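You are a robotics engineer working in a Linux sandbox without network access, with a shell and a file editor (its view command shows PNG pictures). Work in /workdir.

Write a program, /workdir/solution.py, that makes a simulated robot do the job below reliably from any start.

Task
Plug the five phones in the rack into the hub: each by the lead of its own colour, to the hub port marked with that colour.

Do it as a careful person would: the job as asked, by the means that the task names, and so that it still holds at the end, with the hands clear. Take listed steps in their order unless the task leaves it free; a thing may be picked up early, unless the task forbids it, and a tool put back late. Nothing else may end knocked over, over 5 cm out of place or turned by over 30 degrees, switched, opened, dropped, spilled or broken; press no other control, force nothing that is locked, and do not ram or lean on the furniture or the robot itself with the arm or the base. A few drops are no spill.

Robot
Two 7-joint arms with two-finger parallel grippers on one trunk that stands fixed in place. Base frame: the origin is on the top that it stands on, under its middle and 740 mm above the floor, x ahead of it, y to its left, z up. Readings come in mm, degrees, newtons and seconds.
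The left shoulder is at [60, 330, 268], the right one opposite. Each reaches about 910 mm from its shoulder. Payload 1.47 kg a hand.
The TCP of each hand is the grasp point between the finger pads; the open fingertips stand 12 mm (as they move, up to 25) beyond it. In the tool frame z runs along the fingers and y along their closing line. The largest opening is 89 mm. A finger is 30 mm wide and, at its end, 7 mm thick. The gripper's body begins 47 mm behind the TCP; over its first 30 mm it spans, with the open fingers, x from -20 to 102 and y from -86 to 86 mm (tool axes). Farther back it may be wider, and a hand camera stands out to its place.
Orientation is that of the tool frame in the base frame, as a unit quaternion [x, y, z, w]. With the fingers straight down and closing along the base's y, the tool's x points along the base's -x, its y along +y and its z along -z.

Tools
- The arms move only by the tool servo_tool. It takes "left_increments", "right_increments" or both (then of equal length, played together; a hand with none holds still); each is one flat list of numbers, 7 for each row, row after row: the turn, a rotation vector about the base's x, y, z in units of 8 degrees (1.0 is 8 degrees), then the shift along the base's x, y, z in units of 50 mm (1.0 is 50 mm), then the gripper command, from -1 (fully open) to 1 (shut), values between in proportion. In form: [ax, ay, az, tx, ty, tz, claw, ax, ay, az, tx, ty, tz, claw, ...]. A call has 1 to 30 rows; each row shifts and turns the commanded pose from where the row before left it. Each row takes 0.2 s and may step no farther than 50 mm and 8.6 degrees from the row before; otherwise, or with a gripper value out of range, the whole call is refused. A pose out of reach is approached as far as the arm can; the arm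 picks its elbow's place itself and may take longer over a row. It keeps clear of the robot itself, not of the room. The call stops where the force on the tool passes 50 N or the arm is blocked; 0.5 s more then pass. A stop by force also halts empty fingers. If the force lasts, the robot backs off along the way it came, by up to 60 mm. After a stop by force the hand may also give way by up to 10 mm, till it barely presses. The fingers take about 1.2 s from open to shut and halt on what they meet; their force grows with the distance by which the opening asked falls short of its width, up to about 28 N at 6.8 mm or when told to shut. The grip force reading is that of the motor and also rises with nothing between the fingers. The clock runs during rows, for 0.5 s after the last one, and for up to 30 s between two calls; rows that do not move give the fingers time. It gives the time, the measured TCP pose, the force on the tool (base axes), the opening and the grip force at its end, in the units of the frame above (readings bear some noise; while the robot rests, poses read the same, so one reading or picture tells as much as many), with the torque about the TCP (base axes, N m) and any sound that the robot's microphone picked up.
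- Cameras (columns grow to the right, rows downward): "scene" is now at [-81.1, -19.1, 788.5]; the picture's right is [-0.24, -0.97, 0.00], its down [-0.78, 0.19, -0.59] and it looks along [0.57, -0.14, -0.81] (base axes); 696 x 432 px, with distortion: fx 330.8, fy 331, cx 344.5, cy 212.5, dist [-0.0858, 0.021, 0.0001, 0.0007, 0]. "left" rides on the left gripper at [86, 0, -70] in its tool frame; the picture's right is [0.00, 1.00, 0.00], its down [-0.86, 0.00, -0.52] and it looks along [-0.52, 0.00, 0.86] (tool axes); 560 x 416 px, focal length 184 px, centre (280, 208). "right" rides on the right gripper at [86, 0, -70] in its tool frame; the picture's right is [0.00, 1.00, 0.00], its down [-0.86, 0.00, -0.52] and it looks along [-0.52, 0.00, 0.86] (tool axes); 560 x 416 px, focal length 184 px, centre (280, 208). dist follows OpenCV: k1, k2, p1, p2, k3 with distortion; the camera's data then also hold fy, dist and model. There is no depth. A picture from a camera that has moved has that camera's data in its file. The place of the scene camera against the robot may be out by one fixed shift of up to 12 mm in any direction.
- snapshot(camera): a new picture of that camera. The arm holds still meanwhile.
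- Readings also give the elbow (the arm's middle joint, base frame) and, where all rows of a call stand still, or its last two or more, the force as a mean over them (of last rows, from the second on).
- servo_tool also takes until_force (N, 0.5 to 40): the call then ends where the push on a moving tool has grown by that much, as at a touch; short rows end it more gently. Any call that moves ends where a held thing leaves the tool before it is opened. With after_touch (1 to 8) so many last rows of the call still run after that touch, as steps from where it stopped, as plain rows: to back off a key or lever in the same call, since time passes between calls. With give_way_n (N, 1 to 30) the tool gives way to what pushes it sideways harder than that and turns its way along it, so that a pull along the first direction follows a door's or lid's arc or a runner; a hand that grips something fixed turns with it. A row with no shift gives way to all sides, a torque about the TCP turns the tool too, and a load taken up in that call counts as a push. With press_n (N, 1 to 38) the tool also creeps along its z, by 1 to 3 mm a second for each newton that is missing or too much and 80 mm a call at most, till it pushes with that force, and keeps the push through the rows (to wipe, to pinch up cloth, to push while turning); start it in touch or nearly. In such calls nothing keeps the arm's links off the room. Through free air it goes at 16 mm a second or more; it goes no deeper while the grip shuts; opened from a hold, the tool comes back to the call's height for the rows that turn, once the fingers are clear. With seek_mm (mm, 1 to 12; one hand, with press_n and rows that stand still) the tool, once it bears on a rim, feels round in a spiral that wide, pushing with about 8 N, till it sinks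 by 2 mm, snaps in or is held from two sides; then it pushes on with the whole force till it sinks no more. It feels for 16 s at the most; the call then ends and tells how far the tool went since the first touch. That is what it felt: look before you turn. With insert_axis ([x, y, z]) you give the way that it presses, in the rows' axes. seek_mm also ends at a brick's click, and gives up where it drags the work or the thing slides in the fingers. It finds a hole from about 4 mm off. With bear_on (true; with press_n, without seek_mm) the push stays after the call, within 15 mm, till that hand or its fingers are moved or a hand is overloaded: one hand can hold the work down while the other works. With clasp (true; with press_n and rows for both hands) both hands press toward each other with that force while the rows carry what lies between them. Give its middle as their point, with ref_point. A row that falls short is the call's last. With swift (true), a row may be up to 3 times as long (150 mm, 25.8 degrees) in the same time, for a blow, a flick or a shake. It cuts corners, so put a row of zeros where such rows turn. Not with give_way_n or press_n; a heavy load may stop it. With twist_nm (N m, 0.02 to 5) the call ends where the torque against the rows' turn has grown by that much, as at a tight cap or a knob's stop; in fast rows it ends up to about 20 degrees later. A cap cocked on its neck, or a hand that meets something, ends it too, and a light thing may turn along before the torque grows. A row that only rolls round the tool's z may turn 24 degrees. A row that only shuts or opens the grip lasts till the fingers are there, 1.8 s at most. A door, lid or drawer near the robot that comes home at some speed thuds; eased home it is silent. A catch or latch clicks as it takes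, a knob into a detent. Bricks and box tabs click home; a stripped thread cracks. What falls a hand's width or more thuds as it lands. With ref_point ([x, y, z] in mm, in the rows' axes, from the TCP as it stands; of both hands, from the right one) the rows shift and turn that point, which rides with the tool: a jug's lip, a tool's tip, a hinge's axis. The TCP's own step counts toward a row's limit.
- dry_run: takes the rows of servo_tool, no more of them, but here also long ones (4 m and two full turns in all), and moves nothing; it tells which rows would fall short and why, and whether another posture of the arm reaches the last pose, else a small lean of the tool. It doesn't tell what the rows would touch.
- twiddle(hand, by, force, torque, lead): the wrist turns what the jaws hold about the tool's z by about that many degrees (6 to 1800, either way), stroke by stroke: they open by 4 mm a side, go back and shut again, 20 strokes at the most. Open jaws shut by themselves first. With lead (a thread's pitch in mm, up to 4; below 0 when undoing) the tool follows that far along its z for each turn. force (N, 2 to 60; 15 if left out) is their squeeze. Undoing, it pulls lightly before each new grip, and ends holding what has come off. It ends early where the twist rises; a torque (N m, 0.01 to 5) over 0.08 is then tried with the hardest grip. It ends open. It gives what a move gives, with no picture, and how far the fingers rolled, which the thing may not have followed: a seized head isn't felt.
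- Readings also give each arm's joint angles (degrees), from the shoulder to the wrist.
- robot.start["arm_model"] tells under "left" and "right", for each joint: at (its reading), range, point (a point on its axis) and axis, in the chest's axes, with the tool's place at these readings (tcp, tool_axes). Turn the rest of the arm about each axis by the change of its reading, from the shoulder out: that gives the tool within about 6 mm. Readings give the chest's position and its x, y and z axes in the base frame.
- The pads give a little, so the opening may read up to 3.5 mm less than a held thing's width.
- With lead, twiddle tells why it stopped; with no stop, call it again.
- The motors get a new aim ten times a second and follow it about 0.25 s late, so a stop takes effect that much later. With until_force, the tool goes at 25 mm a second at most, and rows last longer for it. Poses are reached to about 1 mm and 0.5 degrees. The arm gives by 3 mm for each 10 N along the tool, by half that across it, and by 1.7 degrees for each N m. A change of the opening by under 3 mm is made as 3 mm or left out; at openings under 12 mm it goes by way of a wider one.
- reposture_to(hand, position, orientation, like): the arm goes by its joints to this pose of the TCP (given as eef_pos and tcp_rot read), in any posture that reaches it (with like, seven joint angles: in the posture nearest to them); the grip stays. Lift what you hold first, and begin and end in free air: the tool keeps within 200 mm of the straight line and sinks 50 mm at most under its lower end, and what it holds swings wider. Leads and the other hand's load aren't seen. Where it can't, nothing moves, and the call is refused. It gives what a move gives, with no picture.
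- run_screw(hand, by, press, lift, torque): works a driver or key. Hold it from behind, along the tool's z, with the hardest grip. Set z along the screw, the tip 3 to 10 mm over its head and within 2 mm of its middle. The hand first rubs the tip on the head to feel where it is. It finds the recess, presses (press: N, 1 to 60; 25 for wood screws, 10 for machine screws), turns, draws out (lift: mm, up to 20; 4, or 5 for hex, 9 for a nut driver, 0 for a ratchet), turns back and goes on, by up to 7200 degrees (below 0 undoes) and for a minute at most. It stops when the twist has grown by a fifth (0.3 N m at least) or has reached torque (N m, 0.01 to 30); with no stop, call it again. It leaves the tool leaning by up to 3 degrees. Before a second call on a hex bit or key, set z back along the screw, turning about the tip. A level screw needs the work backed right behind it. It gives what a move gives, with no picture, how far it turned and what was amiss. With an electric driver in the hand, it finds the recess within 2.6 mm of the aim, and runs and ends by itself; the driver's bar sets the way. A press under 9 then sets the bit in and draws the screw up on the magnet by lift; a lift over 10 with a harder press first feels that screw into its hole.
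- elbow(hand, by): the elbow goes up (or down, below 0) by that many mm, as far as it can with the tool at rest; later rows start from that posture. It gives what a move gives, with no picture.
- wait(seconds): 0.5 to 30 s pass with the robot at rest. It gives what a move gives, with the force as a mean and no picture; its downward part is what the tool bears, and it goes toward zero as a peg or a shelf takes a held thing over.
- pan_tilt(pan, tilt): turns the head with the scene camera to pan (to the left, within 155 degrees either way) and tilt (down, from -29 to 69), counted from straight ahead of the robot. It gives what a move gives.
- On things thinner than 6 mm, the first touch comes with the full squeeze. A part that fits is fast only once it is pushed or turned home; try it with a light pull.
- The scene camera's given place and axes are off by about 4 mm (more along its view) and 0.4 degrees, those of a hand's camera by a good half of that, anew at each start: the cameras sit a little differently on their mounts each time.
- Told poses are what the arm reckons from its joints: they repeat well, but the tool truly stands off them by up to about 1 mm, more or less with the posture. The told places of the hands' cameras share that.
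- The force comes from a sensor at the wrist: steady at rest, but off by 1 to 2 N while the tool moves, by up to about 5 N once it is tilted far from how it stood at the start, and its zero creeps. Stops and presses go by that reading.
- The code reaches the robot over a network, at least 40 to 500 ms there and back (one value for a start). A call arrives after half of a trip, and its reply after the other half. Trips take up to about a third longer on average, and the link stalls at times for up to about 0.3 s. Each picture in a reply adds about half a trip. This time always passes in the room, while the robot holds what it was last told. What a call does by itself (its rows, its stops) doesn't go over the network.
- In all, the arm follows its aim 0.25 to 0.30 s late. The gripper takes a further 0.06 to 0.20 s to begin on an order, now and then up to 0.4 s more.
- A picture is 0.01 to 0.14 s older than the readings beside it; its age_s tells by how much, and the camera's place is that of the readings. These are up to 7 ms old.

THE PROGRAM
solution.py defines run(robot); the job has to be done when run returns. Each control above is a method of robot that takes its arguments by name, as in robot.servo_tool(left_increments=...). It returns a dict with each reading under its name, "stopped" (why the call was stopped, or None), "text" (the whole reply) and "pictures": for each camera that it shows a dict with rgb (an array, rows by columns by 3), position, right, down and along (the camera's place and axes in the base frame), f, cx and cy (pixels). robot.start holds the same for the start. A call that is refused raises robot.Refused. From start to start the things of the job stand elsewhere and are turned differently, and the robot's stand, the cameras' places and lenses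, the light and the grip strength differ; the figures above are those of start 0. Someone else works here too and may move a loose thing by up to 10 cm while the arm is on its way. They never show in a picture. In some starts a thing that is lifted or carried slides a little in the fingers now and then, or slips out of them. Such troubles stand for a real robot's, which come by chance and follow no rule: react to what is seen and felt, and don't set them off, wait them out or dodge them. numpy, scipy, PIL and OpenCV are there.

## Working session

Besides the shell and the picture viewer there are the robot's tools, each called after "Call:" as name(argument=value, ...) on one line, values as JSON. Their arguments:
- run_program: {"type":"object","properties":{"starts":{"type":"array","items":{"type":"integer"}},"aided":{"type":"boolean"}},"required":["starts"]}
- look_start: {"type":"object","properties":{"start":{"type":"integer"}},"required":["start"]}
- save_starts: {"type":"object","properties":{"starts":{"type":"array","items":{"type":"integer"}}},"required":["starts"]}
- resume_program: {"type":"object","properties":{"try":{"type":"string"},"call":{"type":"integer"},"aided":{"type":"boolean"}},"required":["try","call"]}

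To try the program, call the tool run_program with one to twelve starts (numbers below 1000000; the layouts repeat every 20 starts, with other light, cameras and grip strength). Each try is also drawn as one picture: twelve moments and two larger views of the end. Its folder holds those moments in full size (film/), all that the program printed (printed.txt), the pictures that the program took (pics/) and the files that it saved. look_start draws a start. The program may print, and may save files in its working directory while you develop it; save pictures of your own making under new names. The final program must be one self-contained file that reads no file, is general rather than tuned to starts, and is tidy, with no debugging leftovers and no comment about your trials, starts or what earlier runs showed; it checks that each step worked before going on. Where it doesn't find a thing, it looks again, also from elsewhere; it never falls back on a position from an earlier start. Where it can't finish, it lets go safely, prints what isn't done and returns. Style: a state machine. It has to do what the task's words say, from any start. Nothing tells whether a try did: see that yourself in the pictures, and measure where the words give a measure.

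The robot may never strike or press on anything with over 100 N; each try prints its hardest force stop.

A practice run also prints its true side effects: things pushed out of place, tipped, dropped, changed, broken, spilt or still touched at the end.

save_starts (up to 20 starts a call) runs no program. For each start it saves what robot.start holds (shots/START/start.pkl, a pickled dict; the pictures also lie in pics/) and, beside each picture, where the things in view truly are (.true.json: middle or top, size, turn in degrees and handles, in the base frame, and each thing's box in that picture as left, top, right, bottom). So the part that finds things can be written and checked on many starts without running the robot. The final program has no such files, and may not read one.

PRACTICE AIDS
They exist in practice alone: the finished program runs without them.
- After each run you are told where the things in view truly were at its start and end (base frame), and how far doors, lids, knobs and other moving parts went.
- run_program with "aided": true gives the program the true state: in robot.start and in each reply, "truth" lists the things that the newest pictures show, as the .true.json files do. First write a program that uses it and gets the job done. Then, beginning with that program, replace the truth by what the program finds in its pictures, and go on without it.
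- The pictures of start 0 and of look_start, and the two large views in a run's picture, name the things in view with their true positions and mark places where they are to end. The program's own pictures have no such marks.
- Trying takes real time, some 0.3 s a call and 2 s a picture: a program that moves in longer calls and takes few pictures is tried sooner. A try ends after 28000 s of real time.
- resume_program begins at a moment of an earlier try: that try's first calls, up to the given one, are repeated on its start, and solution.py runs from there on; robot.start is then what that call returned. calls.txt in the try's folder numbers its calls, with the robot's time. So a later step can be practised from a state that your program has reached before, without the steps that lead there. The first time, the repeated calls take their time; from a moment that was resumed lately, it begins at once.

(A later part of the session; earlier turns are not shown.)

```bash
cd /workdir; cat dev/src/40_plug.py dev/src/50_arm.py dev/src/60_insert.py
```

```text
# --------------------------------------------------------------------- plugs

RELIEF_LENGTH, RELIEF_RADIUS = 8.0, 2.8


@dataclass
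class Sighting:
    """A plug's pose as fitted to pictures; misfit is the mean error as a share of its colour."""
    kind: Kind
    pose: Pose
    misfit: float


class PlugPatch(Patch):
    """A plug's body and the root of its cable in one picture."""

    def __init__(self, picture, colour, kind, pose, margin, hidden):
        self.half = kind.outline
        region = picture.outline(pose.to_world(box(-self.half, self.half)), margin) & ~hidden
        super().__init__(picture, picture.tint(colour), region, 6.0)

    def misfit(self, pose):
        """One layer stands for each half of each face of the body, and one for the cable's root."""
        eye, spans = pose.to_local(self.picture.camera.pos), np.diag(self.half)
        across = np.cross(eye, (1.0, 0.0, 0.0))
        across *= RELIEF_RADIUS / (np.linalg.norm(across) + 1e-9)
        quads = [rectangle(np.sign(eye[axis]) * spans[axis], spans[axis - 1], spans[axis - 2]) for axis in range(3)]
        quads.append(rectangle(spans[0] + (RELIEF_LENGTH - 1, 0, 0), (RELIEF_LENGTH, 0, 0), across))
        quads = self.picture.project(pose.to_world(np.array(quads)))
        front, back = self.picture.project(pose.to_world([-spans[0], spans[0]]))
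        rearward = np.clip((self.pixels - front) @ (back - front) / ((back - front) @ (back - front) + 1.0), 0, 1)
        end, side, top = (self.cover(quads[axis]) * (abs(eye[axis]) > self.half[axis]) for axis in range(3))
        root = self.cover(quads[3])
        if eye[0] > 0:
            end, side, top = end * (1 - root), side * (1 - root), top * (1 - root)
        else:
            root = root * np.clip(1 - end - side - top, 0, 1)
        return self.errors([end, root, side * rearward, side * (1 - rearward), top * rearward, top * (1 - rearward)])


def fit_plug(pictures, colour, kind, guess, spread, hidden=None, margins=(6, 3)):
    """Fits the plug's box to the pictures. spread: trust in the guess's x, y, z, yaw, pitch, roll."""
    start = angles_of(guess.rot)
    level_axes, change = turned(start[0]), np.zeros(6)
    hidden = hidden or [picture.gripper() for picture in pictures]

    def pose_at(change):
        return Pose(guess.pos + level_axes @ change[:3], turned(*(start + change[3:])))

    def misfits(change):
        pose = pose_at(change)
        return [patch.misfit(pose) for patch in patches]

    for margin in margins:
        patches = [PlugPatch(picture, colour, kind, pose_at(change), margin, mask) for picture, mask in zip(pictures, hidden)]
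        patches = [patch for patch in patches if patch.shows]
        if 2 * len(patches) <= len(pictures):
            return Sighting(kind, guess, 1.0)
        change = solve(misfits, change, spread)
    return Sighting(kind, pose_at(change), float(np.mean([root_mean_square(misfit) for misfit in misfits(change)])))


def thick_places(pictures, colour, hidden, middle, heights):
    """Places where all pictures show a lump of the colour with a cable leaving it: rough plug poses."""
    step = 2.0
    shares = [picture.share(colour) * ~mask for picture, mask in zip(pictures, hidden)]

    def common(points):
        return np.min([picture.sample(share, points) for picture, share in zip(pictures, shares)], axis=0)

    grid = ground_grid(middle - 280, middle + 280, step, 0.0)
    lumps = np.array([cv2.GaussianBlur(common(grid + z * UP), (0, 0), 4.0 / step) - 0.001 * z for z in heights])
    best, level = lumps.max(0), lumps.argmax(0)
    peaks = np.argwhere((best == cv2.dilate(best, np.ones((21, 21)))) & (best > 0.55))
    yaws, found = np.arange(0, 360, 10), []
    rings = np.array([[radius * heading(yaw) for yaw in yaws] for radius in (15, 18, 21, 24, 27)])
    for row, column in sorted(peaks, key=lambda peak: -best[tuple(peak)]):
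        centre = grid[row, column] + heights[level[row, column]] * UP
        around = np.mean([picture.sample(share, centre + rings) for picture, share in zip(pictures, shares)], axis=0)
        if around[2:].mean() < 0.25:
            found.append(Pose(centre, turned(yaws[around.mean(0).argmax()])))
    return found[:4]


def spot_plugs(pictures, colour, kinds, hidden, middle, heights=(7.0,)):
    """The lead's plugs that the pictures show, each as a list of its fits, best kind first."""
    plugs = []
    for guess in thick_places(pictures, colour, hidden, middle, heights):
        fits = [fit_plug(pictures, colour, kind, guess, (8, 8, 3, 30, 10, 5), hidden, (4, 2)) for kind in kinds]
        plugs.append(sorted(fits, key=lambda fit: fit.misfit))
    return sorted((fits for fits in plugs if fits[0].misfit < 0.25), key=lambda fits: fits[0].misfit)


# ---------------------------------------------------------------------- arms

FLIP = np.diag([1.0, -1.0, -1.0])
FULL_OPENING, FINGERTIP, FINGER_HALF_WIDTH, FINGER_THICKNESS = 88.8, 25.0, 15.0, 7.0
SHOULDER_HEIGHT, ARM_LENGTH, WRIST_HEIGHT, WRIST_OFFSET = 268.0, 638.0, 247.0, 76.0
PICK_OPENING, CLEAR_HEIGHT = 28.0, 170.0


class Setback(Exception):
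    """A step did not work; the state machine recovers from it."""


def claw_for(opening):
    return 1 - 2 * opening / FULL_OPENING


class Arm:
    """One arm, steered by its hand frame: at the TCP, x toward the camera, z up the fingers."""

    def __init__(self, robot, name):
        self.robot, self.name = robot, name
        self.side = 1.0 if name == "left" else -1.0
        self.shoulder = np.array([60.0, 330.0 * self.side, SHOULDER_HEIGHT])
        self.claw = claw_for(PICK_OPENING)
        self.read(robot.start)
        self.lens = self.hand.relative(told_camera(robot.start["pictures"][name]))

    def read(self, reply):
        self.hand = Pose(np.array(reply[f"{self.name}_eef_pos"], float),
                         Rotation.from_quat(reply[f"{self.name}_tcp_rot"]).as_matrix() @ FLIP)
        self.force = np.array(reply[f"{self.name}_force"], float)
        self.opening = reply[f"{self.name}_opening"]
        self.joints = np.array(reply[f"{self.name}_joint angles"], float)
        self.stopped, self.heard = reply.get("stopped"), str(reply.get("heard") or "")

    @property
    def pos(self):
        return self.hand.pos

    @property
    def yaw(self):
        """The hand's yaw, counted on past half a turn as the wrist is wound."""
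        wound = bearing(self.pos - self.shoulder) + self.side * self.joints[6]
        return wound + wrap(self.hand.yaw - wound)

    def easiest_yaw(self, point, yaw):
        """The same heading, counted so that the wrist is least wound at that point."""
        straight = bearing(point - self.shoulder)
        return straight + wrap(yaw - straight)

    def within_reach(self, point, yaw=0.0, pitch=0.0, roll=0.0):
        """The nearest place at the same height that the hand gets to in this attitude."""
        outward, fingers = heading(bearing(point - self.shoulder)), turned(yaw, pitch, roll)[:, 2]
        point = point + outward * max((240.0 if point[2] > 60 else 218.0) - (point - self.shoulder) @ outward, 0.0)
        for _ in range(400):
            span = point + WRIST_HEIGHT * fingers - self.shoulder
            if np.hypot(np.linalg.norm(np.cross(span, fingers)) - WRIST_OFFSET, span @ fingers) < ARM_LENGTH:
                break
            point = point - 2.0 * outward
        return point

    def reaches(self, point, *attitude):
        return np.linalg.norm(self.within_reach(point, *attitude) - point) < 1.0

    def lowest(self):
        """The height of the fingertips' lowest corner."""
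        half = np.array([FINGER_HALF_WIDTH, self.opening / 2 + FINGER_THICKNESS, 0.0])
        return self.hand.to_world(box(-half, half) - FINGERTIP * UP)[:, 2].min()

    def play(self, rows, **limits):
        for first in range(0, len(rows), 30):
            numbers = [float(value) for row in rows[first:first + 30] for value in (*row, self.claw)]
            self.read(self.robot.servo_tool(**{f"{self.name}_increments": numbers}, **limits))
            if self.stopped:
                break

    def travel(self, *waypoints, step=40.0, turn=8.0, **limits):
        """Goes through (position, yaw[, pitch[, roll]]) waypoints; tells whether it got to the last."""
        pos, rot, rows = self.pos, self.hand.rot, []
        angles = np.array([self.yaw, *angles_of(rot)[1:]])
        for goal, *attitude in waypoints:
            change = np.array([*attitude, 0.0, 0.0][:3]) - angles
            count = int(max(np.linalg.norm(goal - pos) / step, np.abs(change).sum() / turn)) + 1
            for k in range(1, count + 1):
                following = turned(*(angles + change * k / count))
                rows.append([*Rotation.from_matrix(following @ rot.T).as_rotvec(degrees=True) / 8, *(goal - pos) / count / 50])
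                rot = following
            pos, angles = np.array(goal, float), angles + change
        self.play(rows, **limits)
        return not self.stopped and np.linalg.norm(self.pos - pos) < 8.0

    def go(self, *waypoints, **options):
        if not self.travel(*waypoints, **options):
            raise Setback(f"the {self.name} arm was held up")

    def swing(self, *waypoints, **options):
        """Like go, but waypoints out of reach are drawn in toward the shoulder."""
        self.go(*[(self.within_reach(*waypoint), *waypoint[1:]) for waypoint in waypoints], **options)

    def lower(self, waypoint):
        """Goes down gently to a pose, stopping at whatever is in the way."""
        if self.pos[2] - waypoint[0][2] > 2:
            self.go(waypoint, step=5, until_force=10)

    def shift(self, offset, step=30.0, **limits):
        count = int(np.linalg.norm(offset) / step) + 1
        self.play([[0, 0, 0, *np.asarray(offset) / count / 50]] * count, **limits)

    def settle(self, goal, tolerance=0.4):
        for _ in range(3):
            if np.abs(goal - self.pos).max() < tolerance:
                break
            self.shift(0.9 * (goal - self.pos))

    def rise(self, height):
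        if self.pos[2] < height - 2:
            self.travel((self.within_reach(self.pos * FLAT + height * UP), self.yaw), step=25)

    def fly(self, goal, yaw):
        """Takes the empty hand to a pose, passing over everything on the table."""
        goal = self.within_reach(goal)
        if np.linalg.norm((goal - self.pos)[:2]) > 20 or abs(yaw - self.yaw) > 10:
            self.rise(CLEAR_HEIGHT)
            self.go((self.within_reach(goal * FLAT + max(goal[2], CLEAR_HEIGHT) * UP), yaw), step=45)
        if np.linalg.norm(goal - self.pos) > 3:
            self.go((goal, yaw), step=25)

    def unwind(self):
        """Brings an elbow that has swung aside back up over the hand."""
        if abs(self.joints[2]) > 55 and self.pos[2] > 200:
            facing = bearing(self.pos - self.shoulder)
            like = [facing, 0.0, 0.0, 110.0, 0.0, 70.0, float(np.clip(self.side * (self.yaw - facing), -170, 170))]
            orientation = Rotation.from_matrix(self.hand.rot @ FLIP).as_quat().tolist()
            with suppress(self.robot.Refused):
                self.read(self.robot.reposture_to(hand=self.name, position=self.pos.tolist(),
                                                  orientation=orientation, like=like))

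    def park(self):
        home = np.array([290.0, 450.0 * self.side, 300.0])
        if np.linalg.norm(self.pos - home) > 10:
            self.fly(home, 0.0)
            self.unwind()

    def grip(self, opening):
        self.claw = claw_for(opening)
        self.play([[0.0] * 6])

    def pause(self, seconds):
        self.read(self.robot.wait(seconds=seconds))

    def look(self):
        data = self.robot.snapshot(camera=self.name)["pictures"][self.name]
        return Picture(data, self.hand.carrying(self.lens), self.hand, self.opening)


# ----------------------------------------------------------------- inserting

TOUCH_FORCE, PROBE_FORCE, HOME_FORCE, HARDEST_PUSH = 2.5, 11.0, 13.0, 30.0


class Insertion:
    """Feels for a socket with the held plug, likeliest spot first, and pushes the plug home."""

    def __init__(self, arm, kind, axes, target, attitude, doubt):
        """target: the TCP with the plug's tip at the mouth; doubt: how unsure that is along b and z."""
        self.arm, self.kind, self.axes, self.target, self.attitude = arm, kind, axes, target, attitude
        self.z, self.b = np.mgrid[-7:7.1:0.25, -5:5.1:0.25]
        self.belief = (1 + ((self.b / doubt[0]) ** 2 + (self.z / doubt[1]) ** 2) / 4) ** -3.0
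        self.face, self.touch, self.sunk = None, None, 0.0

    def place(self):
        return (self.arm.pos - self.target) @ self.axes

    def likeliest(self):
        gain = cv2.GaussianBlur(cv2.blur(self.belief, (7, 7)), (0, 0), 1.5)
        spot = np.unravel_index(gain.argmax(), gain.shape)
        return np.array([0.0, self.b[spot], self.z[spot]])

    def press(self, force_limit):
        """Pushes on, giving way sideways, and harder the deeper the tip sinks; tells whether it clicked.

        The arm is left unloaded.
        """
        arm, self.touch, self.sunk = self.arm, None, 0.0
        rest, aim, step, clicked = arm.force, arm.pos, np.array([-4.0, 0.0, 0.0]), False
        for _ in range(30):
            arm.shift(self.axes @ step, step=2.1)
            aim, force, place = aim + self.axes @ step, (arm.force - rest) @ self.axes, self.place()
            if self.touch is None and force[0] > TOUCH_FORCE:
                self.touch = place
                face = place[0] if self.face is None else max(self.face, place[0])
            if self.touch is not None:
                self.sunk = face - place[0] - 0.05 * force[0]
            clicked |= "snap" in arm.heard
            enough = HOME_FORCE if clicked else min(force_limit + 5.0 * self.sunk, HARDEST_PUSH)
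            if arm.stopped or force[0] > enough or place[0] < -self.kind.tip - 7:
                break
            step = np.array([-1.8, 0.3 * force[1], 0.3 * force[2]])
        if not arm.stopped:
            arm.shift(arm.pos - aim, step=4)
        return clicked or "snap" in arm.heard

    def probe(self, spot, force_limit):
        """Tries one spot, and learns from a miss."""
        arm = self.arm
        standoff = 4.0 if self.face is None else self.face + 3.0
        start = self.target + self.axes @ (spot + (standoff, 0.0, -0.4))
        arm.go((start, *self.attitude), step=5)
        arm.settle(start)
        if self.press(force_limit):
            return True
        arm.shift(self.axes[:, 0] * (standoff - 1.0 - self.place()[0]), step=4)
        if self.touch is None or self.sunk > self.kind.tip - 3:
            raise Setback("the plug went in without clicking home")
        self.face = self.touch[0]
        self.belief[(np.abs(self.b - self.touch[1]) < 0.9) & (np.abs(self.z - self.touch[2]) < 0.9)] *= 0.12
        return False

    def search(self):
        return any(self.probe(self.likeliest(), PROBE_FORCE + 0.4 * count) for count in range(14))
```

```bash
cd /workdir; cat dev/faults.py; cat dev/build.sh; ls dev
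```

```text
# ======================= injected faults =======================
_MAXSET = 12
_F = dict(plan=None, drop=None)
def _plan():
    if _F['plan'] is None:
        rng = np.random.default_rng(int(abs(sum(_S.start['right_eef_pos'])) * 10 + np.asarray(_S.start['pictures']['scene']['rgb'], int).sum()) % 2**31); _F['rng'] = rng
        cols = list(rng.permutation(list(HUES))); kinds = list(rng.permutation(_KINDS))
        _F['plan'] = {}
        for c, k in zip(cols, kinds[:_NF]):
            what, end = k.split(':'); _F['plan'][(str(c), end if end != 'any' else str(rng.choice(['flat', 'small'])))] = what
        LOG('  PLAN', _F['plan'])
    return _F['plan']
def _fault(s, what):
    key = (s.job.colour, s.job.kind.name)
    if _plan().get(key) == what: del _F['plan'][key]; LOG('  FAULT', what, key); return True
_carry = Task.carry
def _carry2(s):
    if _fault(s, 'drop'): _F['drop'] = int(_F['rng'].integers(2, 68 if s.job.kind is FLAT_PLUG else 38))
    if _fault(s, 'slide'):
        d = np.array([_F['rng'].uniform(-3, 3), 0, _F['rng'].choice([-1, 1]) * _F['rng'].uniform(2, 4)]); s.hold.pose.pos = s.hold.pose.pos + d; LOG('  FAULT by', d)
    try: return _carry(s)
    finally: _F['drop'] = None
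Task.carry = _carry2
_play = Arm.play
def _play2(s, rows, **k):
    if _F['drop'] is None or _F['drop'] >= len(rows):
        if _F['drop'] is not None: _F['drop'] -= len(rows)
        return _play(s, rows, **k)
    n = _F['drop']; _F['drop'] = None
    _play(s, rows[:n], **k); LOG('  FAULT dropped at', s.pos, _TASK.rack.pose.to_local(s.pos)); s.grip(30); s.grip(0); s.stopped = 'the held thing left the tool'
Arm.play = _play2
_push = Task.push
def _push2(s):
    if _fault(s, 'miss'): raise Setback('injected miss')
    return _push(s)
Task.push = _push2
_confirm = Task.confirm_seat
def _confirm2(s, job):
    if s.job is job and _fault(s, 'doubt'):
        _confirm(s, job); job.seated, job.near = False, s.home_of(job).to_world((60, 0, 0)); return False
    return _confirm(s, job)
Task.confirm_seat = _confirm2
_KINDS = ['drop:flat', 'drop:small', 'miss:flat', 'miss:small', 'slide:any', 'doubt:any', 'drop:flat']; _NF = 2
#!/bin/bash
cd /workdir; cat dev/src/*.py > dev/sol.py
if [ "$1" = dev ]; then cat dev/sol.py dev/hooks.py $2 > solution.py; elif [ "$1" = final ]; then cp dev/sol.py solution.py; fi
base.py
build.sh
e1.py
e2.py
e3.py
e4.py
e5.py
e6.py
e7.py
e8.py
e9.py
ed.py
events.py
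faults.py
hooks.py
last.sh
looks.py
mont.py
shim.py
sol.py
src
src_014
src_021
src_025
summ.py
t1.py
t10.py
t11.py
t12.py
t13.py
t14.py
t15.py
t2.py
t20.py
t21.py
t22.py
t23.py
t24.py
t25.py
t26.py
t27.py
t28.py
t3.py
t30.py
t31.py
t32.py
t33.py
t34.py
t35.py
t36.py
t37.py
t4.py
t5.py
t6.py
t7.py
t8.py
t9.py
truth.py
util.py
x1.py
x2.py
```

```bash
cd /workdir; ls runs/026_start44 | head -30; wc runs/026_start44/log.txt; cut -c1-220 runs/026_start44/log.txt | head -230
```

```text
calls.txt
film
film.png
log.txt
looks.pkl
pics
presses.pkl
printed.txt
solution.py
  245  4147 20999 runs/026_start44/log.txt
[0 0s] SURVEY  l [319.1 -29.  408.8] [  44   -5   10   93    1   92 -126]
[10 18s]    rack [375.5 127.7   0. ] [15  0  0] 14.84 [83.9 -2.1 67.6] [376.0, 128.0, 86.0]
[21 40s]    rack [376.1 126.5   0. ] [15  0  0] 15.23 [88.7  2.7 69.5] [376.0, 128.0, 86.0]
[23 44s]    leads 10 ['green', 'blue', 'purple', 'yellow', 'red']
[23 44s] FIND green flat r [ 471.3 -266.   359.1] [-18 -13  23 108   5  84   4]
[27 48s]    plug flat [ 297.4 -355.2   10.9] [ 3 18 -4] 0.07 true [ 301.  -354.9    9. ] [1 0 0] other [ 574.8 -346.8   14.7] [-177   -3    1]
[27 48s] INSPECT green flat r [ 455.7 -281.1  310.4] [-20 -17  24 119   6  77   1]
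[36 58s]    plug flat [ 299.3 -354.9    8.5] [1 2 5] 0.06 true [ 301.  -354.9    9. ] [1 0 0] other [ 574.8 -346.8   14.7] [-177   -3    1]
[36 58s] GRIP green flat r [ 305.3 -355.3   53.8] [-20 -24  18 173  14  31 -17]
[42 66s]    held [ -7.7  -0.  -20.7] [0 2 0] 15.9 True 0.9
[43 66s]    inhand [ -7.7  -0.  -20.7] [0 2 0] true [ -6.7   0.8 -20.8] [0 0 0] 15.9
[43 66s]   PLAN {('green', 'small'): 'miss', ('red', 'small'): 'drop'}
[43 66s] CARRY green flat r [ 306.7 -354.5   50.8] [-20 -23  18 173  14  30 -15]
[43 66s]    landing [196.5 -73.3   0. ] -36.7663414651183
[48 84s] AIM green flat r [435.3 250.5 162.9] [ 34  65  62  47 -53  89  59]
[49 84s]    rack True [376.8 126.2] 15.05
[51 86s]    inhand [ -7.7  -0.  -20.7] [0 2 0] true [ -7.    1.3 -21.7] [ 0 -1  0] 15.9
[51 86s] PUSH green flat r [432.4 249.  109.4] [ 31  69  63  52 -55  84  61]
[65 100s]    probe [-0.1 -0.6] True touch [-2.4 -0.  -0.5] end [-10.4   0.5   0.3] rest [ 2.6  0.4 -2. ] F 0.4:0 -1.2:1 -2.4:4 -3.3:5 -3.5:6 -4.9:6 -5.8:8 -7.7:8 -9.3:8 -10.2:9 -10.3:12 -10.4:16
[65 100s] RELEASE green flat r [402.4 241.6 108.4] [ 27  65  64  64 -54  81  66]
[70 104s]    seated? green flat True [0.4 0.2 0. ] 0.09 true [ 0.6  1.5 -0.2] [ 0 -2  0]
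[70 104s] FIND green small r [334.8 222.7 170.7] [ 20  55  71  80 -52  81  76]
[75 109s]    rack True [375.  125.6] 15.91
[75 109s]    plug small [586.7 111.7   2.4] [118  -1 -12] 0.06 true [586.5 111.1   4. ] [116   0   0] other None
[75 109s] INSPECT green small r [542.6 155.6 210.3] [45 50  1 45 -1 84 46]
[83 121s]    plug small [586.8 110.5   3.7] [116   1  11] 0.09 true [586.5 111.1   4. ] [116   0   0] other None
[83 121s] GRIP green small r [583.8 115.8  46.2] [ 31  58  18  61 -16  63 -68]
[89 129s]    held [ -9.1  -0.  -22.1] [0 1 0] 12.9 True 0.9
[90 129s]    inhand [ -9.1  -0.  -22.1] [0 1 0] true [ -7.7   0.5 -22.3] [1 0 0] 12.9
[90 129s] CARRY green small r [584.5 118.2  47.3] [ 31  58  18  60 -16  64 -69]
[92 138s] AIM green small r [525.3 169.8  71.1] [46 55  2 61 -1 66 32]
[94 139s]    socket (np.float64(-2.0), 0.7)
[95 139s]    inhand [ -9.1  -0.  -22.1] [0 1 0] true [ -9.    1.4 -23. ] [1 0 0] 12.9
[95 139s]   FAULT miss ('green', 'small')
[95 139s]   PRINT Setback in PUSH: injected miss
[95 139s] RECOVER green small r [531.9 170.3  70.7] [45 56  2 58 -2 67 31]
[97 141s] PUT_DOWN green small r [541.4 172.4  70.3] [45 59  2 53 -2 70 31]
[97 141s]    landing [219.9 -52.3   0. ] -28.08765955602152
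[102 159s] FIND green small r [586.2 124.  170.1] [  29   57   28   45  -23   82 -139]
[107 169s]    rack True [375.5 127.2] 16.00
[107 169s]    plug small [594.4 139.3   6.5] [147  18   2] 0.05 true [594.4 138.7   8.5] [147  26   0] other None
[107 169s] INSPECT green small l [580.2  65.7 210.4] [ 43  24 -20  90   8  68  22]
[116 185s]    plug small [596.3 137.6   6.4] [147  26   6] 0.15 true [594.4 138.7   8.5] [147  26   0] other None
[116 185s] GRIP green small r [590.  141.   52.5] [ 31  66  25  48 -24  70 -96]
[122 194s]    held [ -9.1   0.  -19.4] [ 0 26  0] 12.3 False 1.5
[123 194s]    inhand [ -9.1   0.  -19.4] [ 0 26  0] true [ -7.3  -0.2 -17.9] [ 0 26  0] 12.3
[123 194s] PUT_DOWN green small r [589.2 142.5  46.5] [ 31  66  25  47 -24  70 -96]
[123 194s]    landing [230.4 -40.6   0. ] -23.996553840002722
[127 207s] FIND green small r [582.4 129.3 169.9] [  29   58   31   44  -26   83 -138]
[132 216s]    rack False [375.5 127.2] 16.00
[132 216s]    plug small [590.3 146.1   8.2] [156  18   2] 0.06 true [590.3 146.2   9.9] [155  33   0] other None
[132 216s] INSPECT green small l [589.   81.7 210.6] [ 44  24 -23  90  10  68  19]
[141 232s]    plug small [592.3 144.4   8.9] [154  29  12] 0.17 true [590.3 146.2   9.9] [155  33   0] other None
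[141 232s] GRIP green small r [585.2 146.   56.3] [  30   66   28   47  -27   72 -102]
[147 241s]    held [ -8.    0.  -16.8] [ 0 29  0] 12.3 False 1.5
[148 241s]    inhand [ -8.    0.  -16.8] [ 0 29  0] true [ -5.8  -0.3 -15.7] [ 0 33  0] 12.3
[148 241s] PUT_DOWN green small r [585.  147.5  45.6] [  31   67   27   47  -27   71 -102]
[148 241s]    landing [196.5 -73.3   0. ] -35.99655384000272
[152 254s] FIND green small r [584.1 112.2 169.9] [  24   55   36   52  -29   81 -137]
[156 261s]    rack True [375.9 125.1] 15.93
[156 261s]    plug small [582.7 117.8  14.9] [173 -14  -3] 0.10 true [581.8 118.7  13.6] [162  48   0] other None
[156 261s] INSPECT green small r [541.7 154.6 210.4] [42 51  6 45 -5 85 47]
[165 274s]    plug small [580.7 117.8  12.6] [159  35  -2] 0.20 true [581.8 118.7  13.6] [162  48   0] other None
[165 274s] GRIP green small r [574.7 121.2  57.9] [  25   58   29   62  -27   66 -104]
[171 282s]    held [ -8.7  -0.  -16.4] [ 0 36  0] 12.9 False 1.5
[172 282s]    inhand [ -8.7  -0.  -16.4] [ 0 36  0] true [ -9.2  -0.8 -14.9] [ 1 48  0] 12.9
[172 282s] PUT_DOWN green small r [572.9 120.4  49.5] [  25   58   29   64  -28   64 -105]
[172 282s]    landing [219.9 -52.3   0. ] -28.06882875140051
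[176 295s] FIND green small r [585.4 122.1 169.3] [  27   57   33   45  -28   83 -138]
[181 305s]    rack True [375.5 127.9] 15.82
[181 305s]    plug small [587.4 144.6  12.4] [159  21   4] 0.07 true [587.5 144.9  12.3] [160  41   0] other None
[181 305s] INSPECT green small l [581.   65.2 210.3] [ 48  25 -26  89  12  68  20]
[191 320s]    plug small [588.3 143.7  12.4] [159  38  -7] 0.16 true [587.5 144.9  12.3] [160  41   0] other None
[191 320s] GRIP green small r [581.9 146.2  58.8] [  29   66   32   48  -30   72 -109]
[197 329s]    held [ -8.6   0.  -16.6] [ 0 38  0] 12.3 False 1.5
[198 329s]    inhand [ -8.6   0.  -16.6] [ 0 38  0] true [ -7.   -0.9 -17. ] [ 0 41  0] 12.3
[198 329s] PUT_DOWN green small r [580.6 146.6  49.3] [  29   66   31   50  -30   70 -105]
[198 329s]    landing [230.4 -40.6   0. ] -24.17608451583407
[202 342s] FIND green small r [581.9 128.8 169.9] [  28   58   35   44  -29   84 -137]
[207 352s]    rack False [375.5 127.9] 15.82
[207 352s]    plug small [588.9 147.9  12.5] [163  23   4] 0.07 true [589.5 147.8  12.3] [163  42   0] other None
[207 352s] INSPECT green small l [587.8  82.3 210.7] [ 50  26 -31  90  14  69  16]
[216 367s]    plug small [589.8 147.4  11. ] [163  41  -5] 0.17 true [589.5 147.8  12.3] [163  42   0] other None
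[216 367s] GRIP green small l [583.5 148.5  55.5] [ 65  44 -54 105  44  54 156]
[223 378s]    held [ -8.9  -0.  -15.6] [ 0 19  0] 12.3 False 1.5
[224 378s]    inhand [ -8.9  -0.  -15.6] [ 0 19  0] true [ -7.5  -0.4 -14.8] [ 0 20  0] 12.3
[224 378s] PUT_DOWN green small l [587.5 148.8  50. ] [ 64  45 -53 105  44  54 154]
[224 378s]    landing [196.5 -73.3   0. ] -36.17608451583407
[229 395s] FIND green small l [583.8 111.3 170.1] [ 80  62 -87  94  62  86 175]
[235 410s]    rack True [376.8 125.6] 15.57
[235 410s]    plug small [581.3 118.3  12.1] [175 -14  -2] 0.10 true [580.8 118.6  13.7] [165  50   0] other None
[235 410s] INSPECT green small r [541.3 157.2 209.7] [ 29  57  44  43 -36  90  57]
[244 423s]    plug small [582.2 117.8  11. ] [162  47  -1] 0.19 true [580.8 118.6  13.7] [165  50   0] other None
[244 423s] GRIP green small r [577.1 120.3  56.7] [  12   71   61   59  -58   77 -102]
[250 431s]    held [ -8.3   0.  -16.4] [ 0 47  0] 12.3 False 1.5
[251 431s]    inhand [ -8.3   0.  -16.4] [ 0 47  0] true [ -5.9  -0.8 -13.1] [ 1 50  0] 12.3
[251 431s] PUT_DOWN green small r [575.1 120.6  47.8] [ 12  71  60  60 -57  76 -99]
[251 431s]    landing [219.9 -52.3   0. ] -28.426262240314685
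[255 444s] FIND blue flat r [588.5 122.5 169.6] [  20   66   61   42  -53   91 -131]
[260 455s]    plug flat [ 560.4 -233.3   13.5] [-178    1    4] 0.06 true [ 561.  -234.1    9. ] [-179    0    0] other [ 284.4 -241.1   12. ] [ 2  9 -4]
[260 455s] INSPECT blue flat r [ 439.8 -168.2  310.6] [ 17 -13   6 117   2  76  22]
[269 471s]    plug flat [ 561.6 -236.     9.5] [-178    0    3] 0.08 true [ 561.  -234.1    9. ] [-179    0    0] other [ 284.4 -241.1   12. ] [ 2  9 -4]
[269 471s] GRIP blue flat r [ 555.8 -236.    54.1] [   2   22    8  120   -5   39 -168]
[276 480s]    held [ -7.   -0.  -21.2] [0 0 0] 15.9 True 0.9
[277 480s]    inhand [ -7.   -0.  -21.2] [0 0 0] true [ -6.1  -0.5 -20.9] [0 0 0] 15.9
[277 480s] CARRY blue flat r [ 553.9 -235.9   50.9] [   2   22    9  121   -5   38 -167]
[277 480s]    landing [196.5 177.3   0. ] 67.57373775968532
[282 500s] AIM blue flat r [462.6 150.2 162.8] [45 34  6 81 -4 65 36]
[283 500s]    rack True [376. 126.] 15.55
[285 502s]    inhand [ -7.   -0.  -21.2] [0 0 0] true [ -6.9   0.6 -21.1] [0 0 0] 15.9
[285 502s] PUSH blue flat r [456.6 147.6 110.1] [46 36  6 87 -4 58 37]
[301 517s]    probe [-1.1 -0.3] True touch [-1.3 -0.7  0.4] end [-9.7 -0.1  0.6] rest [ 1.5  0.8 -1.7] F -0.1:0 -0.8:1 -1.3:5 -1.3:7 -3.1:8 -4.5:9 -5.2:10 -6.2:10 -7.0:12 -9.5:11 -9.7:13
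[301 517s] RELEASE blue flat r [428.1 140.7 109.4] [46 32  7 94 -4 55 39]
[306 522s]    seated? blue flat True [ 0.1 -0.1  0. ] 0.11 true [0.2 0.9 0. ] [0 0 0]
[306 522s] FIND blue small r [360.9 121.4 169.8] [ 48  17   9 105  -4  58  43]
[311 531s]    rack True [375.8 127.9] 14.58
[311 531s]    plug small [537.9 340.8   1.9] [-92   0  -8] 0.05 true [537.9 340.5   4. ] [-92   0   0] other None
[311 531s] INSPECT blue small l [499.2 279.9 210.5] [ -4  -4  11 125   1  59   6]
[319 542s]    plug small [538.2 341.    2.8] [-92  -1  -2] 0.06 true [537.9 340.5   4. ] [-92   0   0] other None
[319 542s] GRIP blue small l [537.8 335.7  47.3] [-10  18  10 127  -5  35 -90]
[326 552s]    held [ -9.1  -0.  -21.8] [ 0 -1  0] 12.3 True 0.9
[327 552s]    inhand [ -9.1  -0.  -21.8] [ 0 -1  0] true [ -8.3   0.6 -21.6] [0 0 0] 12.3
[327 552s] CARRY blue small l [538.2 332.3  45.6] [-10  19  10 126  -5  36 -88]
[329 562s] AIM blue small l [504.6 252.6  71.3] [  7  11   4 132  -2  37  26]
[331 563s]    socket (np.float64(0.25), 0.7)
[332 563s]    inhand [ -9.1  -0.  -21.8] [ 0 -1  0] true [ -8.2   0.5 -21.2] [-1  0  0] 12.3
[332 563s] PUSH blue small l [511.2 253.5  71.4] [  6  12   4 131  -1  36  26]
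[346 576s]    probe [ 0.1 -0.3] True touch [-2.1  0.3  0.1] end [-8.7  0.2  0.7] rest [ 1.9 -0.5 -0.9] F 0.4:-0 -1.2:1 -2.1:3 -2.9:6 -3.4:8 -3.5:10 -5.0:11 -5.7:13 -5.9:16 -6.0:17 -8.7:17
[346 576s] RELEASE blue small l [483.5 247.1  71.4] [  7   8   4 137  -1  35  26]
[351 582s]    seated? blue small True [-0.6  0.   0. ] 0.09 true [-0.7  0.1  0. ] [-1  0  0]
[351 582s] FIND purple flat l [416.8 228.1 170.2] [  9 -15   7 142   2  53  29]
[356 588s]    plug flat [ 295.5 -279.6   12. ] [ 1 10 -3] 0.08 true [ 298.  -278.9    9. ] [1 0 0] other [ 572.7 -271.7   11.9] [-177   -1    2]
[356 588s] INSPECT purple flat r [ 451.3 -206.6  309.7] [ 34 -14 -14 118  -4  76  20]
[365 600s]    plug flat [ 296.7 -279.2    8.9] [1 3 3] 0.07 true [ 298.  -278.9    9. ] [1 0 0] other [ 572.7 -271.7   11.9] [-177   -1    2]
[365 600s] GRIP purple flat r [ 303.  -279.3   53.6] [ 27 -24 -20 172 -15  31  20]
[371 608s]    held [ -7.8   0.  -21.6] [0 2 0] 15.9 True 0.9
[372 608s]    inhand [ -7.8   0.  -21.6] [0 2 0] true [ -6.5   0.3 -21.9] [ 0 -1  0] 15.9
[372 608s] CARRY purple flat r [ 303.6 -279.1   50.8] [ 27 -23 -20 172 -15  30  21]
[372 608s]    landing [196.5 229.3   0. ] 66.58476211340601
[377 627s] AIM purple flat r [449.5 200.6 164.4] [57 41 -6 68  4 70 37]
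[378 627s]    rack True [375.9 125.4] 15.09
[380 630s]    inhand [ -7.8   0.  -21.6] [0 2 0] true [ -7.2   0.8 -22. ] [ 0 -2  0] 15.9
[380 630s] PUSH purple flat r [443.5 197.5 109.6] [58 44 -7 73  6 64 35]
[388 638s]    probe [-0.2 -0.4] False touch [-0.6 -0.2 -0.1] end [-1.1 -0.8  0.5] rest [ 0.9 -0.  -0.6] F 0.7:-0 -0.5:2 -0.6:4 -0.8:8 -1.1:12
[404 652s]    probe [ 0.1 -1.4] True touch [-2.5  0.6  0.1] end [-10.2   0.6   0.7] rest [ 3.2  0.9 -1.3] F -1.5:1 -2.5:3 -3.2:6 -3.6:7 -5.0:8 -5.3:10 -6.1:11 -9.4:8 -9.9:11 -10.2:14
[404 652s] RELEASE purple flat r [415.3 190.7 109.7] [60 39 -6 81  6 61 37]
[409 658s]    seated? purple flat True [0.7 1.4 0. ] 0.09 true [ 1.   1.4 -0.2] [ 0 -2  0]
[409 658s] FIND purple small r [347.1 171.3 170.1] [65 24 -6 96  2 61 43]
[414 666s]    rack True [373.7 125.8] 14.53
[414 666s]    plug small [516.1 394.    0.5] [-84  -1  -8] 0.06 true [517.5 394.6   5.4] [-82   7   0] other None
[414 666s] INSPECT purple small l [487.7 329.5 210.3] [ 10  -7 -10 127  -1  60   1]
[422 678s]    plug small [517.5 394.2   4.8] [-83   8   2] 0.07 true [517.5 394.6   5.4] [-82   7   0] other None
[422 678s] GRIP purple small l [518.5 388.6  49.9] [  5  16 -12 130   6  34 -94]
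[428 686s]    held [ -7.8  -0.  -20.7] [0 2 0] 12.3 True 0.9
[429 686s]    inhand [ -7.8  -0.  -20.7] [0 2 0] true [ -7.4   0.5 -20.4] [0 1 0] 12.3
[429 686s] CARRY purple small l [519.  389.2  47.5] [  5  16 -13 130   6  34 -94]
[431 695s] AIM purple small l [479.7 334.2  69. ] [ 16   8 -17 137   5  38  10]
[433 696s]    socket (np.float64(1.275), 1.1)
[434 696s]    inhand [ -7.8  -0.  -20.7] [0 2 0] true [ -7.1   0.3 -21.3] [0 1 0] 12.3
[434 696s] PUSH purple small l [487.1 336.4  69. ] [ 16   9 -17 135   4  38  10]
[448 710s]    probe [ 0.5 -0.6] True touch [-0.7  0.2 -0.1] end [-6.9  0.6  1. ] rest [ 1.7 -0.3 -1.1] F 0.4:1 -0.7:3 -1.1:5 -2.2:7 -2.5:9 -4.3:9 -6.1:9 -6.5:10 -6.9:14
[448 710s] RELEASE purple small l [460.6 331.8  69.5] [ 16   4 -16 141   3  36  12]
[453 715s]    seated? purple small True [1.2 1.3 0. ] 0.07 true [ 0.9  1.8 -0.1] [ 0 -1  0]
[453 715s] FIND yellow flat l [392.4 311.9 169.4] [ 19 -24 -16 150  -8  53  24]
[458 722s]    plug flat [ 292.1 -203.2   12.7] [ 2 11 -4] 0.06 true [ 293.  -202.9    9. ] [1 0 0] other [ 568.4 -195.5   13.8] [-177   -5   -5]
[458 722s] INSPECT yellow flat r [ 446.5 -130.2  310. ] [ 56  -9 -26 112  -4  76  31]
[466 733s]    plug flat [ 292.5 -203.     9.1] [ 1 -1  4] 0.07 true [ 293.  -202.9    9. ] [1 0 0] other [ 568.4 -195.5   13.8] [-177   -5   -5]
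[466 733s] GRIP yellow flat r [ 298.2 -202.9   53.3] [ 52 -19 -28 168 -18  30  38]
[472 742s]    held [ -7.7  -0.  -21.8] [ 0 -1  0] 15.9 True 0.9
[473 742s]    inhand [ -7.7  -0.  -21.8] [ 0 -1  0] true [ -7.8   0.1 -21.1] [0 1 0] 15.9
[473 742s] CARRY yellow flat r [ 300.7 -201.9   51.2] [ 51 -18 -27 168 -18  29  39]
[473 742s]    landing [ 177.2 -294.8    0. ] -43.47041144189747
[478 758s] AIM yellow flat r [486.3  47.2 164.8] [44 22 -3 99  1 59 26]
[479 758s]    rack True [374.5 126.5] 15.98
[481 760s]    inhand [ -7.7  -0.  -21.8] [ 0 -1  0] true [ -7.7   1.1 -21.6] [0 0 0] 15.9
[481 760s] PUSH yellow flat r [483.4  50.4 109.6] [ 44  26  -2 102   1  52  26]
[497 775s]    probe [ 1.  -0.5] True touch [-2.2 -0.1  0.5] end [-10.4  -0.9   0.6] rest [ 2.   2.1 -1.9] F -0.1:0 -1.0:1 -2.2:4 -3.0:6 -3.5:7 -4.2:10 -4.3:12 -5.4:14 -6.9:15 -9.4:12 -10.4:14
[497 775s] RELEASE yellow flat r [455.2  40.6 110.2] [ 45  21  -2 110   0  49  27]
[502 780s]    seated? yellow flat True [-0.3 -0.4  0. ] 0.13 true [0.  0.1 0.1] [0 1 0]
[502 780s] FIND yellow small r [387.2  22.7 170.6] [ 47   6   0 120   0  54  31]
[506 784s]    rack True [370.9 128.6] 16.33
[506 784s]    plug small [634.5 -91.5   1.6] [117  -2   6] 0.05 true [635.5 -91.9   4. ] [116   0   0] other None
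[506 784s] INSPECT yellow small r [599.4 -46.2 211.4] [ 36  29 -11  82   6  70  25]
[514 796s]    plug small [635.9 -92.5   4.6] [116   1   9] 0.09 true [635.5 -91.9   4. ] [116   0   0] other None
[514 796s] GRIP yellow small r [633.1 -86.5  49.4] [ 19  41   5  88  -4  51 -90]
[520 804s]    held [ -8.5   0.  -21.7] [0 0 0] 12.3 True 0.9
[521 804s]    inhand [ -8.5   0.  -21.7] [0 0 0] true [ -7.2  -0.4 -22.3] [ 0 -1  0] 12.3
[521 804s] CARRY yellow small r [632.8 -84.5  47.2] [ 19  42   5  88  -5  50 -90]
[523 813s] AIM yellow small r [544.8  88.6  70.2] [ 48  44 -10  81   8  56  20]
[525 814s]    socket (np.float64(-4.4624999999999995), 1.1)
[526 814s]    inhand [ -8.5   0.  -21.7] [0 0 0] true [ -8.7   0.8 -21.9] [ 0 -1  0] 12.3
[526 814s] PUSH yellow small r [551.1  89.7  70.8] [ 48  45 -10  78   8  58  20]
[536 824s]    probe [ 0.1 -0.6] True touch [ 1.5 -0.1  0.4] end [-5.2 -1.6  1.2] rest [ 1.2  0.6 -1.7] F 1.5:3 0.9:6 0.1:8 -0.1:9 -1.4:12 -2.6:13 -4.7:10 -5.2:15
[536 824s] RELEASE yellow small r [529.2  77.2  71.5] [ 49  40 -10  88   8  54  20]
[541 829s]    seated? yellow small False [ 2.5 -6.3  0. ] 0.26 true [ 1.8 -5.5 -0.1] [ 0 -1  0]
[543 830s]    rack True [375.1 126.1] 15.39
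[543 830s]    seated? yellow small True [ 0.9 -0.1  0. ] 0.27 true [ 0.   0.2 -0.1] [ 1 -1  0]
[543 830s] FIND red flat r [442.8 111.1 169.6] [ 58  25 -10  94   5  62  30]
[547 835s]    plug flat [ 562.3 -308.4   18.3] [-178   -3    0] 0.05 true [ 565.  -310.1    9. ] [-179    0    0] other [ 288.  -316.7   13.7] [ 2 13 -4]
[547 835s] INSPECT red flat r [ 443.5 -243.9  310.6] [ 40 -18 -23 120  -8  77  20]
[556 851s]    plug flat [ 565.1 -311.9    9.1] [-179    1    2] 0.07 true [ 565.  -310.1    9. ] [-179    0    0] other [ 288.  -316.7   13.7] [ 2 13 -4]
[556 851s] GRIP red flat r [ 559.2 -312.7   53.8] [ -30   25   33  121  -20   40 -165]
[563 861s]    held [ -7.2  -0.  -21.9] [0 1 0] 15.9 True 0.9
[564 861s]    inhand [ -7.2  -0.  -21.9] [0 1 0] true [ -6.3  -1.3 -21.6] [0 0 0] 15.9
[564 861s] CARRY red flat r [ 557.8 -312.4   50.6] [ -30   25   33  121  -21   40 -164]
[564 861s]    landing [ 177.2 -242.8    0. ] -42.61264418571305
[569 880s] AIM red flat r [474.9 100.2 164.6] [-88 -48 113  88  45  74   5]
[570 880s]    rack True [375.4 125.8] 15.57
[572 883s]    inhand [ -7.2  -0.  -21.9] [0 1 0] true [ -6.9   0.7 -21.8] [1 0 0] 15.9
[572 883s] PUSH red flat r [469.7  98.5 109.8] [-87 -51 116  92  49  69   3]
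[588 898s]    probe [-0.3 -0.7] True touch [-3.3 -0.1 -0.3] end [-10.5   0.2   0.3] rest [ 4.9  1.8 -4.2] F 0.3:0 -1.8:1 -3.3:3 -3.8:4 -4.5:5 -5.7:8 -6.4:9 -8.5:8 -9.8:8 -10.4:12 -10.5:17
[588 898s] RELEASE red flat r [441.   90.4 109.9] [-81 -48 114  99  48  67   3]
[593 904s]    seated? red flat True [-0.5 -0.1  0. ] 0.10 true [-0.   1.2  0. ] [-1  0  0]
[593 904s] FIND red small r [375.   71.1 170.4] [-61 -38 100 111  41  68   8]
[598 911s]    rack True [372.6 127. ] 15.46
[598 911s]    plug small [623.8 -36.4  -0.2] [111 -13   5] 0.05 true [625.  -35.7   5.4] [107   7   0] other None
[598 911s] INSPECT red small r [590.6  10.5 209.4] [31 33  2 74 -1 73 33]
[606 922s]    plug small [625.1 -37.3   4.7] [107   8  10] 0.08 true [625.  -35.7   5.4] [107   7   0] other None
[606 922s] GRIP red small r [623.5 -31.3  49.2] [ 16  45  16  83 -13  54 -72]
[612 932s]    held [ -8.6   0.  -21.1] [0 2 0] 12.9 True 0.9
[613 932s]    inhand [ -8.6   0.  -21.1] [0 2 0] true [ -6.3  -0.1 -22.3] [0 1 0] 12.9
[613 932s]   FAULT drop ('red', 'small')
[613 932s] CARRY red small r [624.9 -31.6  48.3] [ 17  45  15  83 -14  53 -71]
[615 941s] AIM red small r [569.7  -0.4  69.3] [32 38  1 90  0 54 17]
[617 942s]    socket (np.float64(-2.75), 0.7)
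[618 942s]    inhand [ -8.6   0.  -21.1] [0 2 0] true [ -7.4   0.4 -21.6] [0 1 0] 12.9
[618 942s] PUSH red small r [576.2   0.7  69.3] [32 39  1 88  0 54 17]
[629 954s]    probe [ 0.1 -0.6] True touch [-0.5 -0.   0.6] end [-7.4  0.   1.4] rest [ 0.9 -0.2  0.5] F 0.7:2 -0.5:4 -1.1:6 -1.4:10 -1.8:12 -2.9:13 -3.4:17 -3.6:19 -7.4:16
[629 954s] RELEASE red small r [551.3  -8.9  70.4] [32 34  1 96  0 52 18]
[634 959s]    seated? red small True [ 0.9 -2.3  0. ] 0.08 true [ 1.5 -1.6 -0.1] [ 0 -1  0]
```

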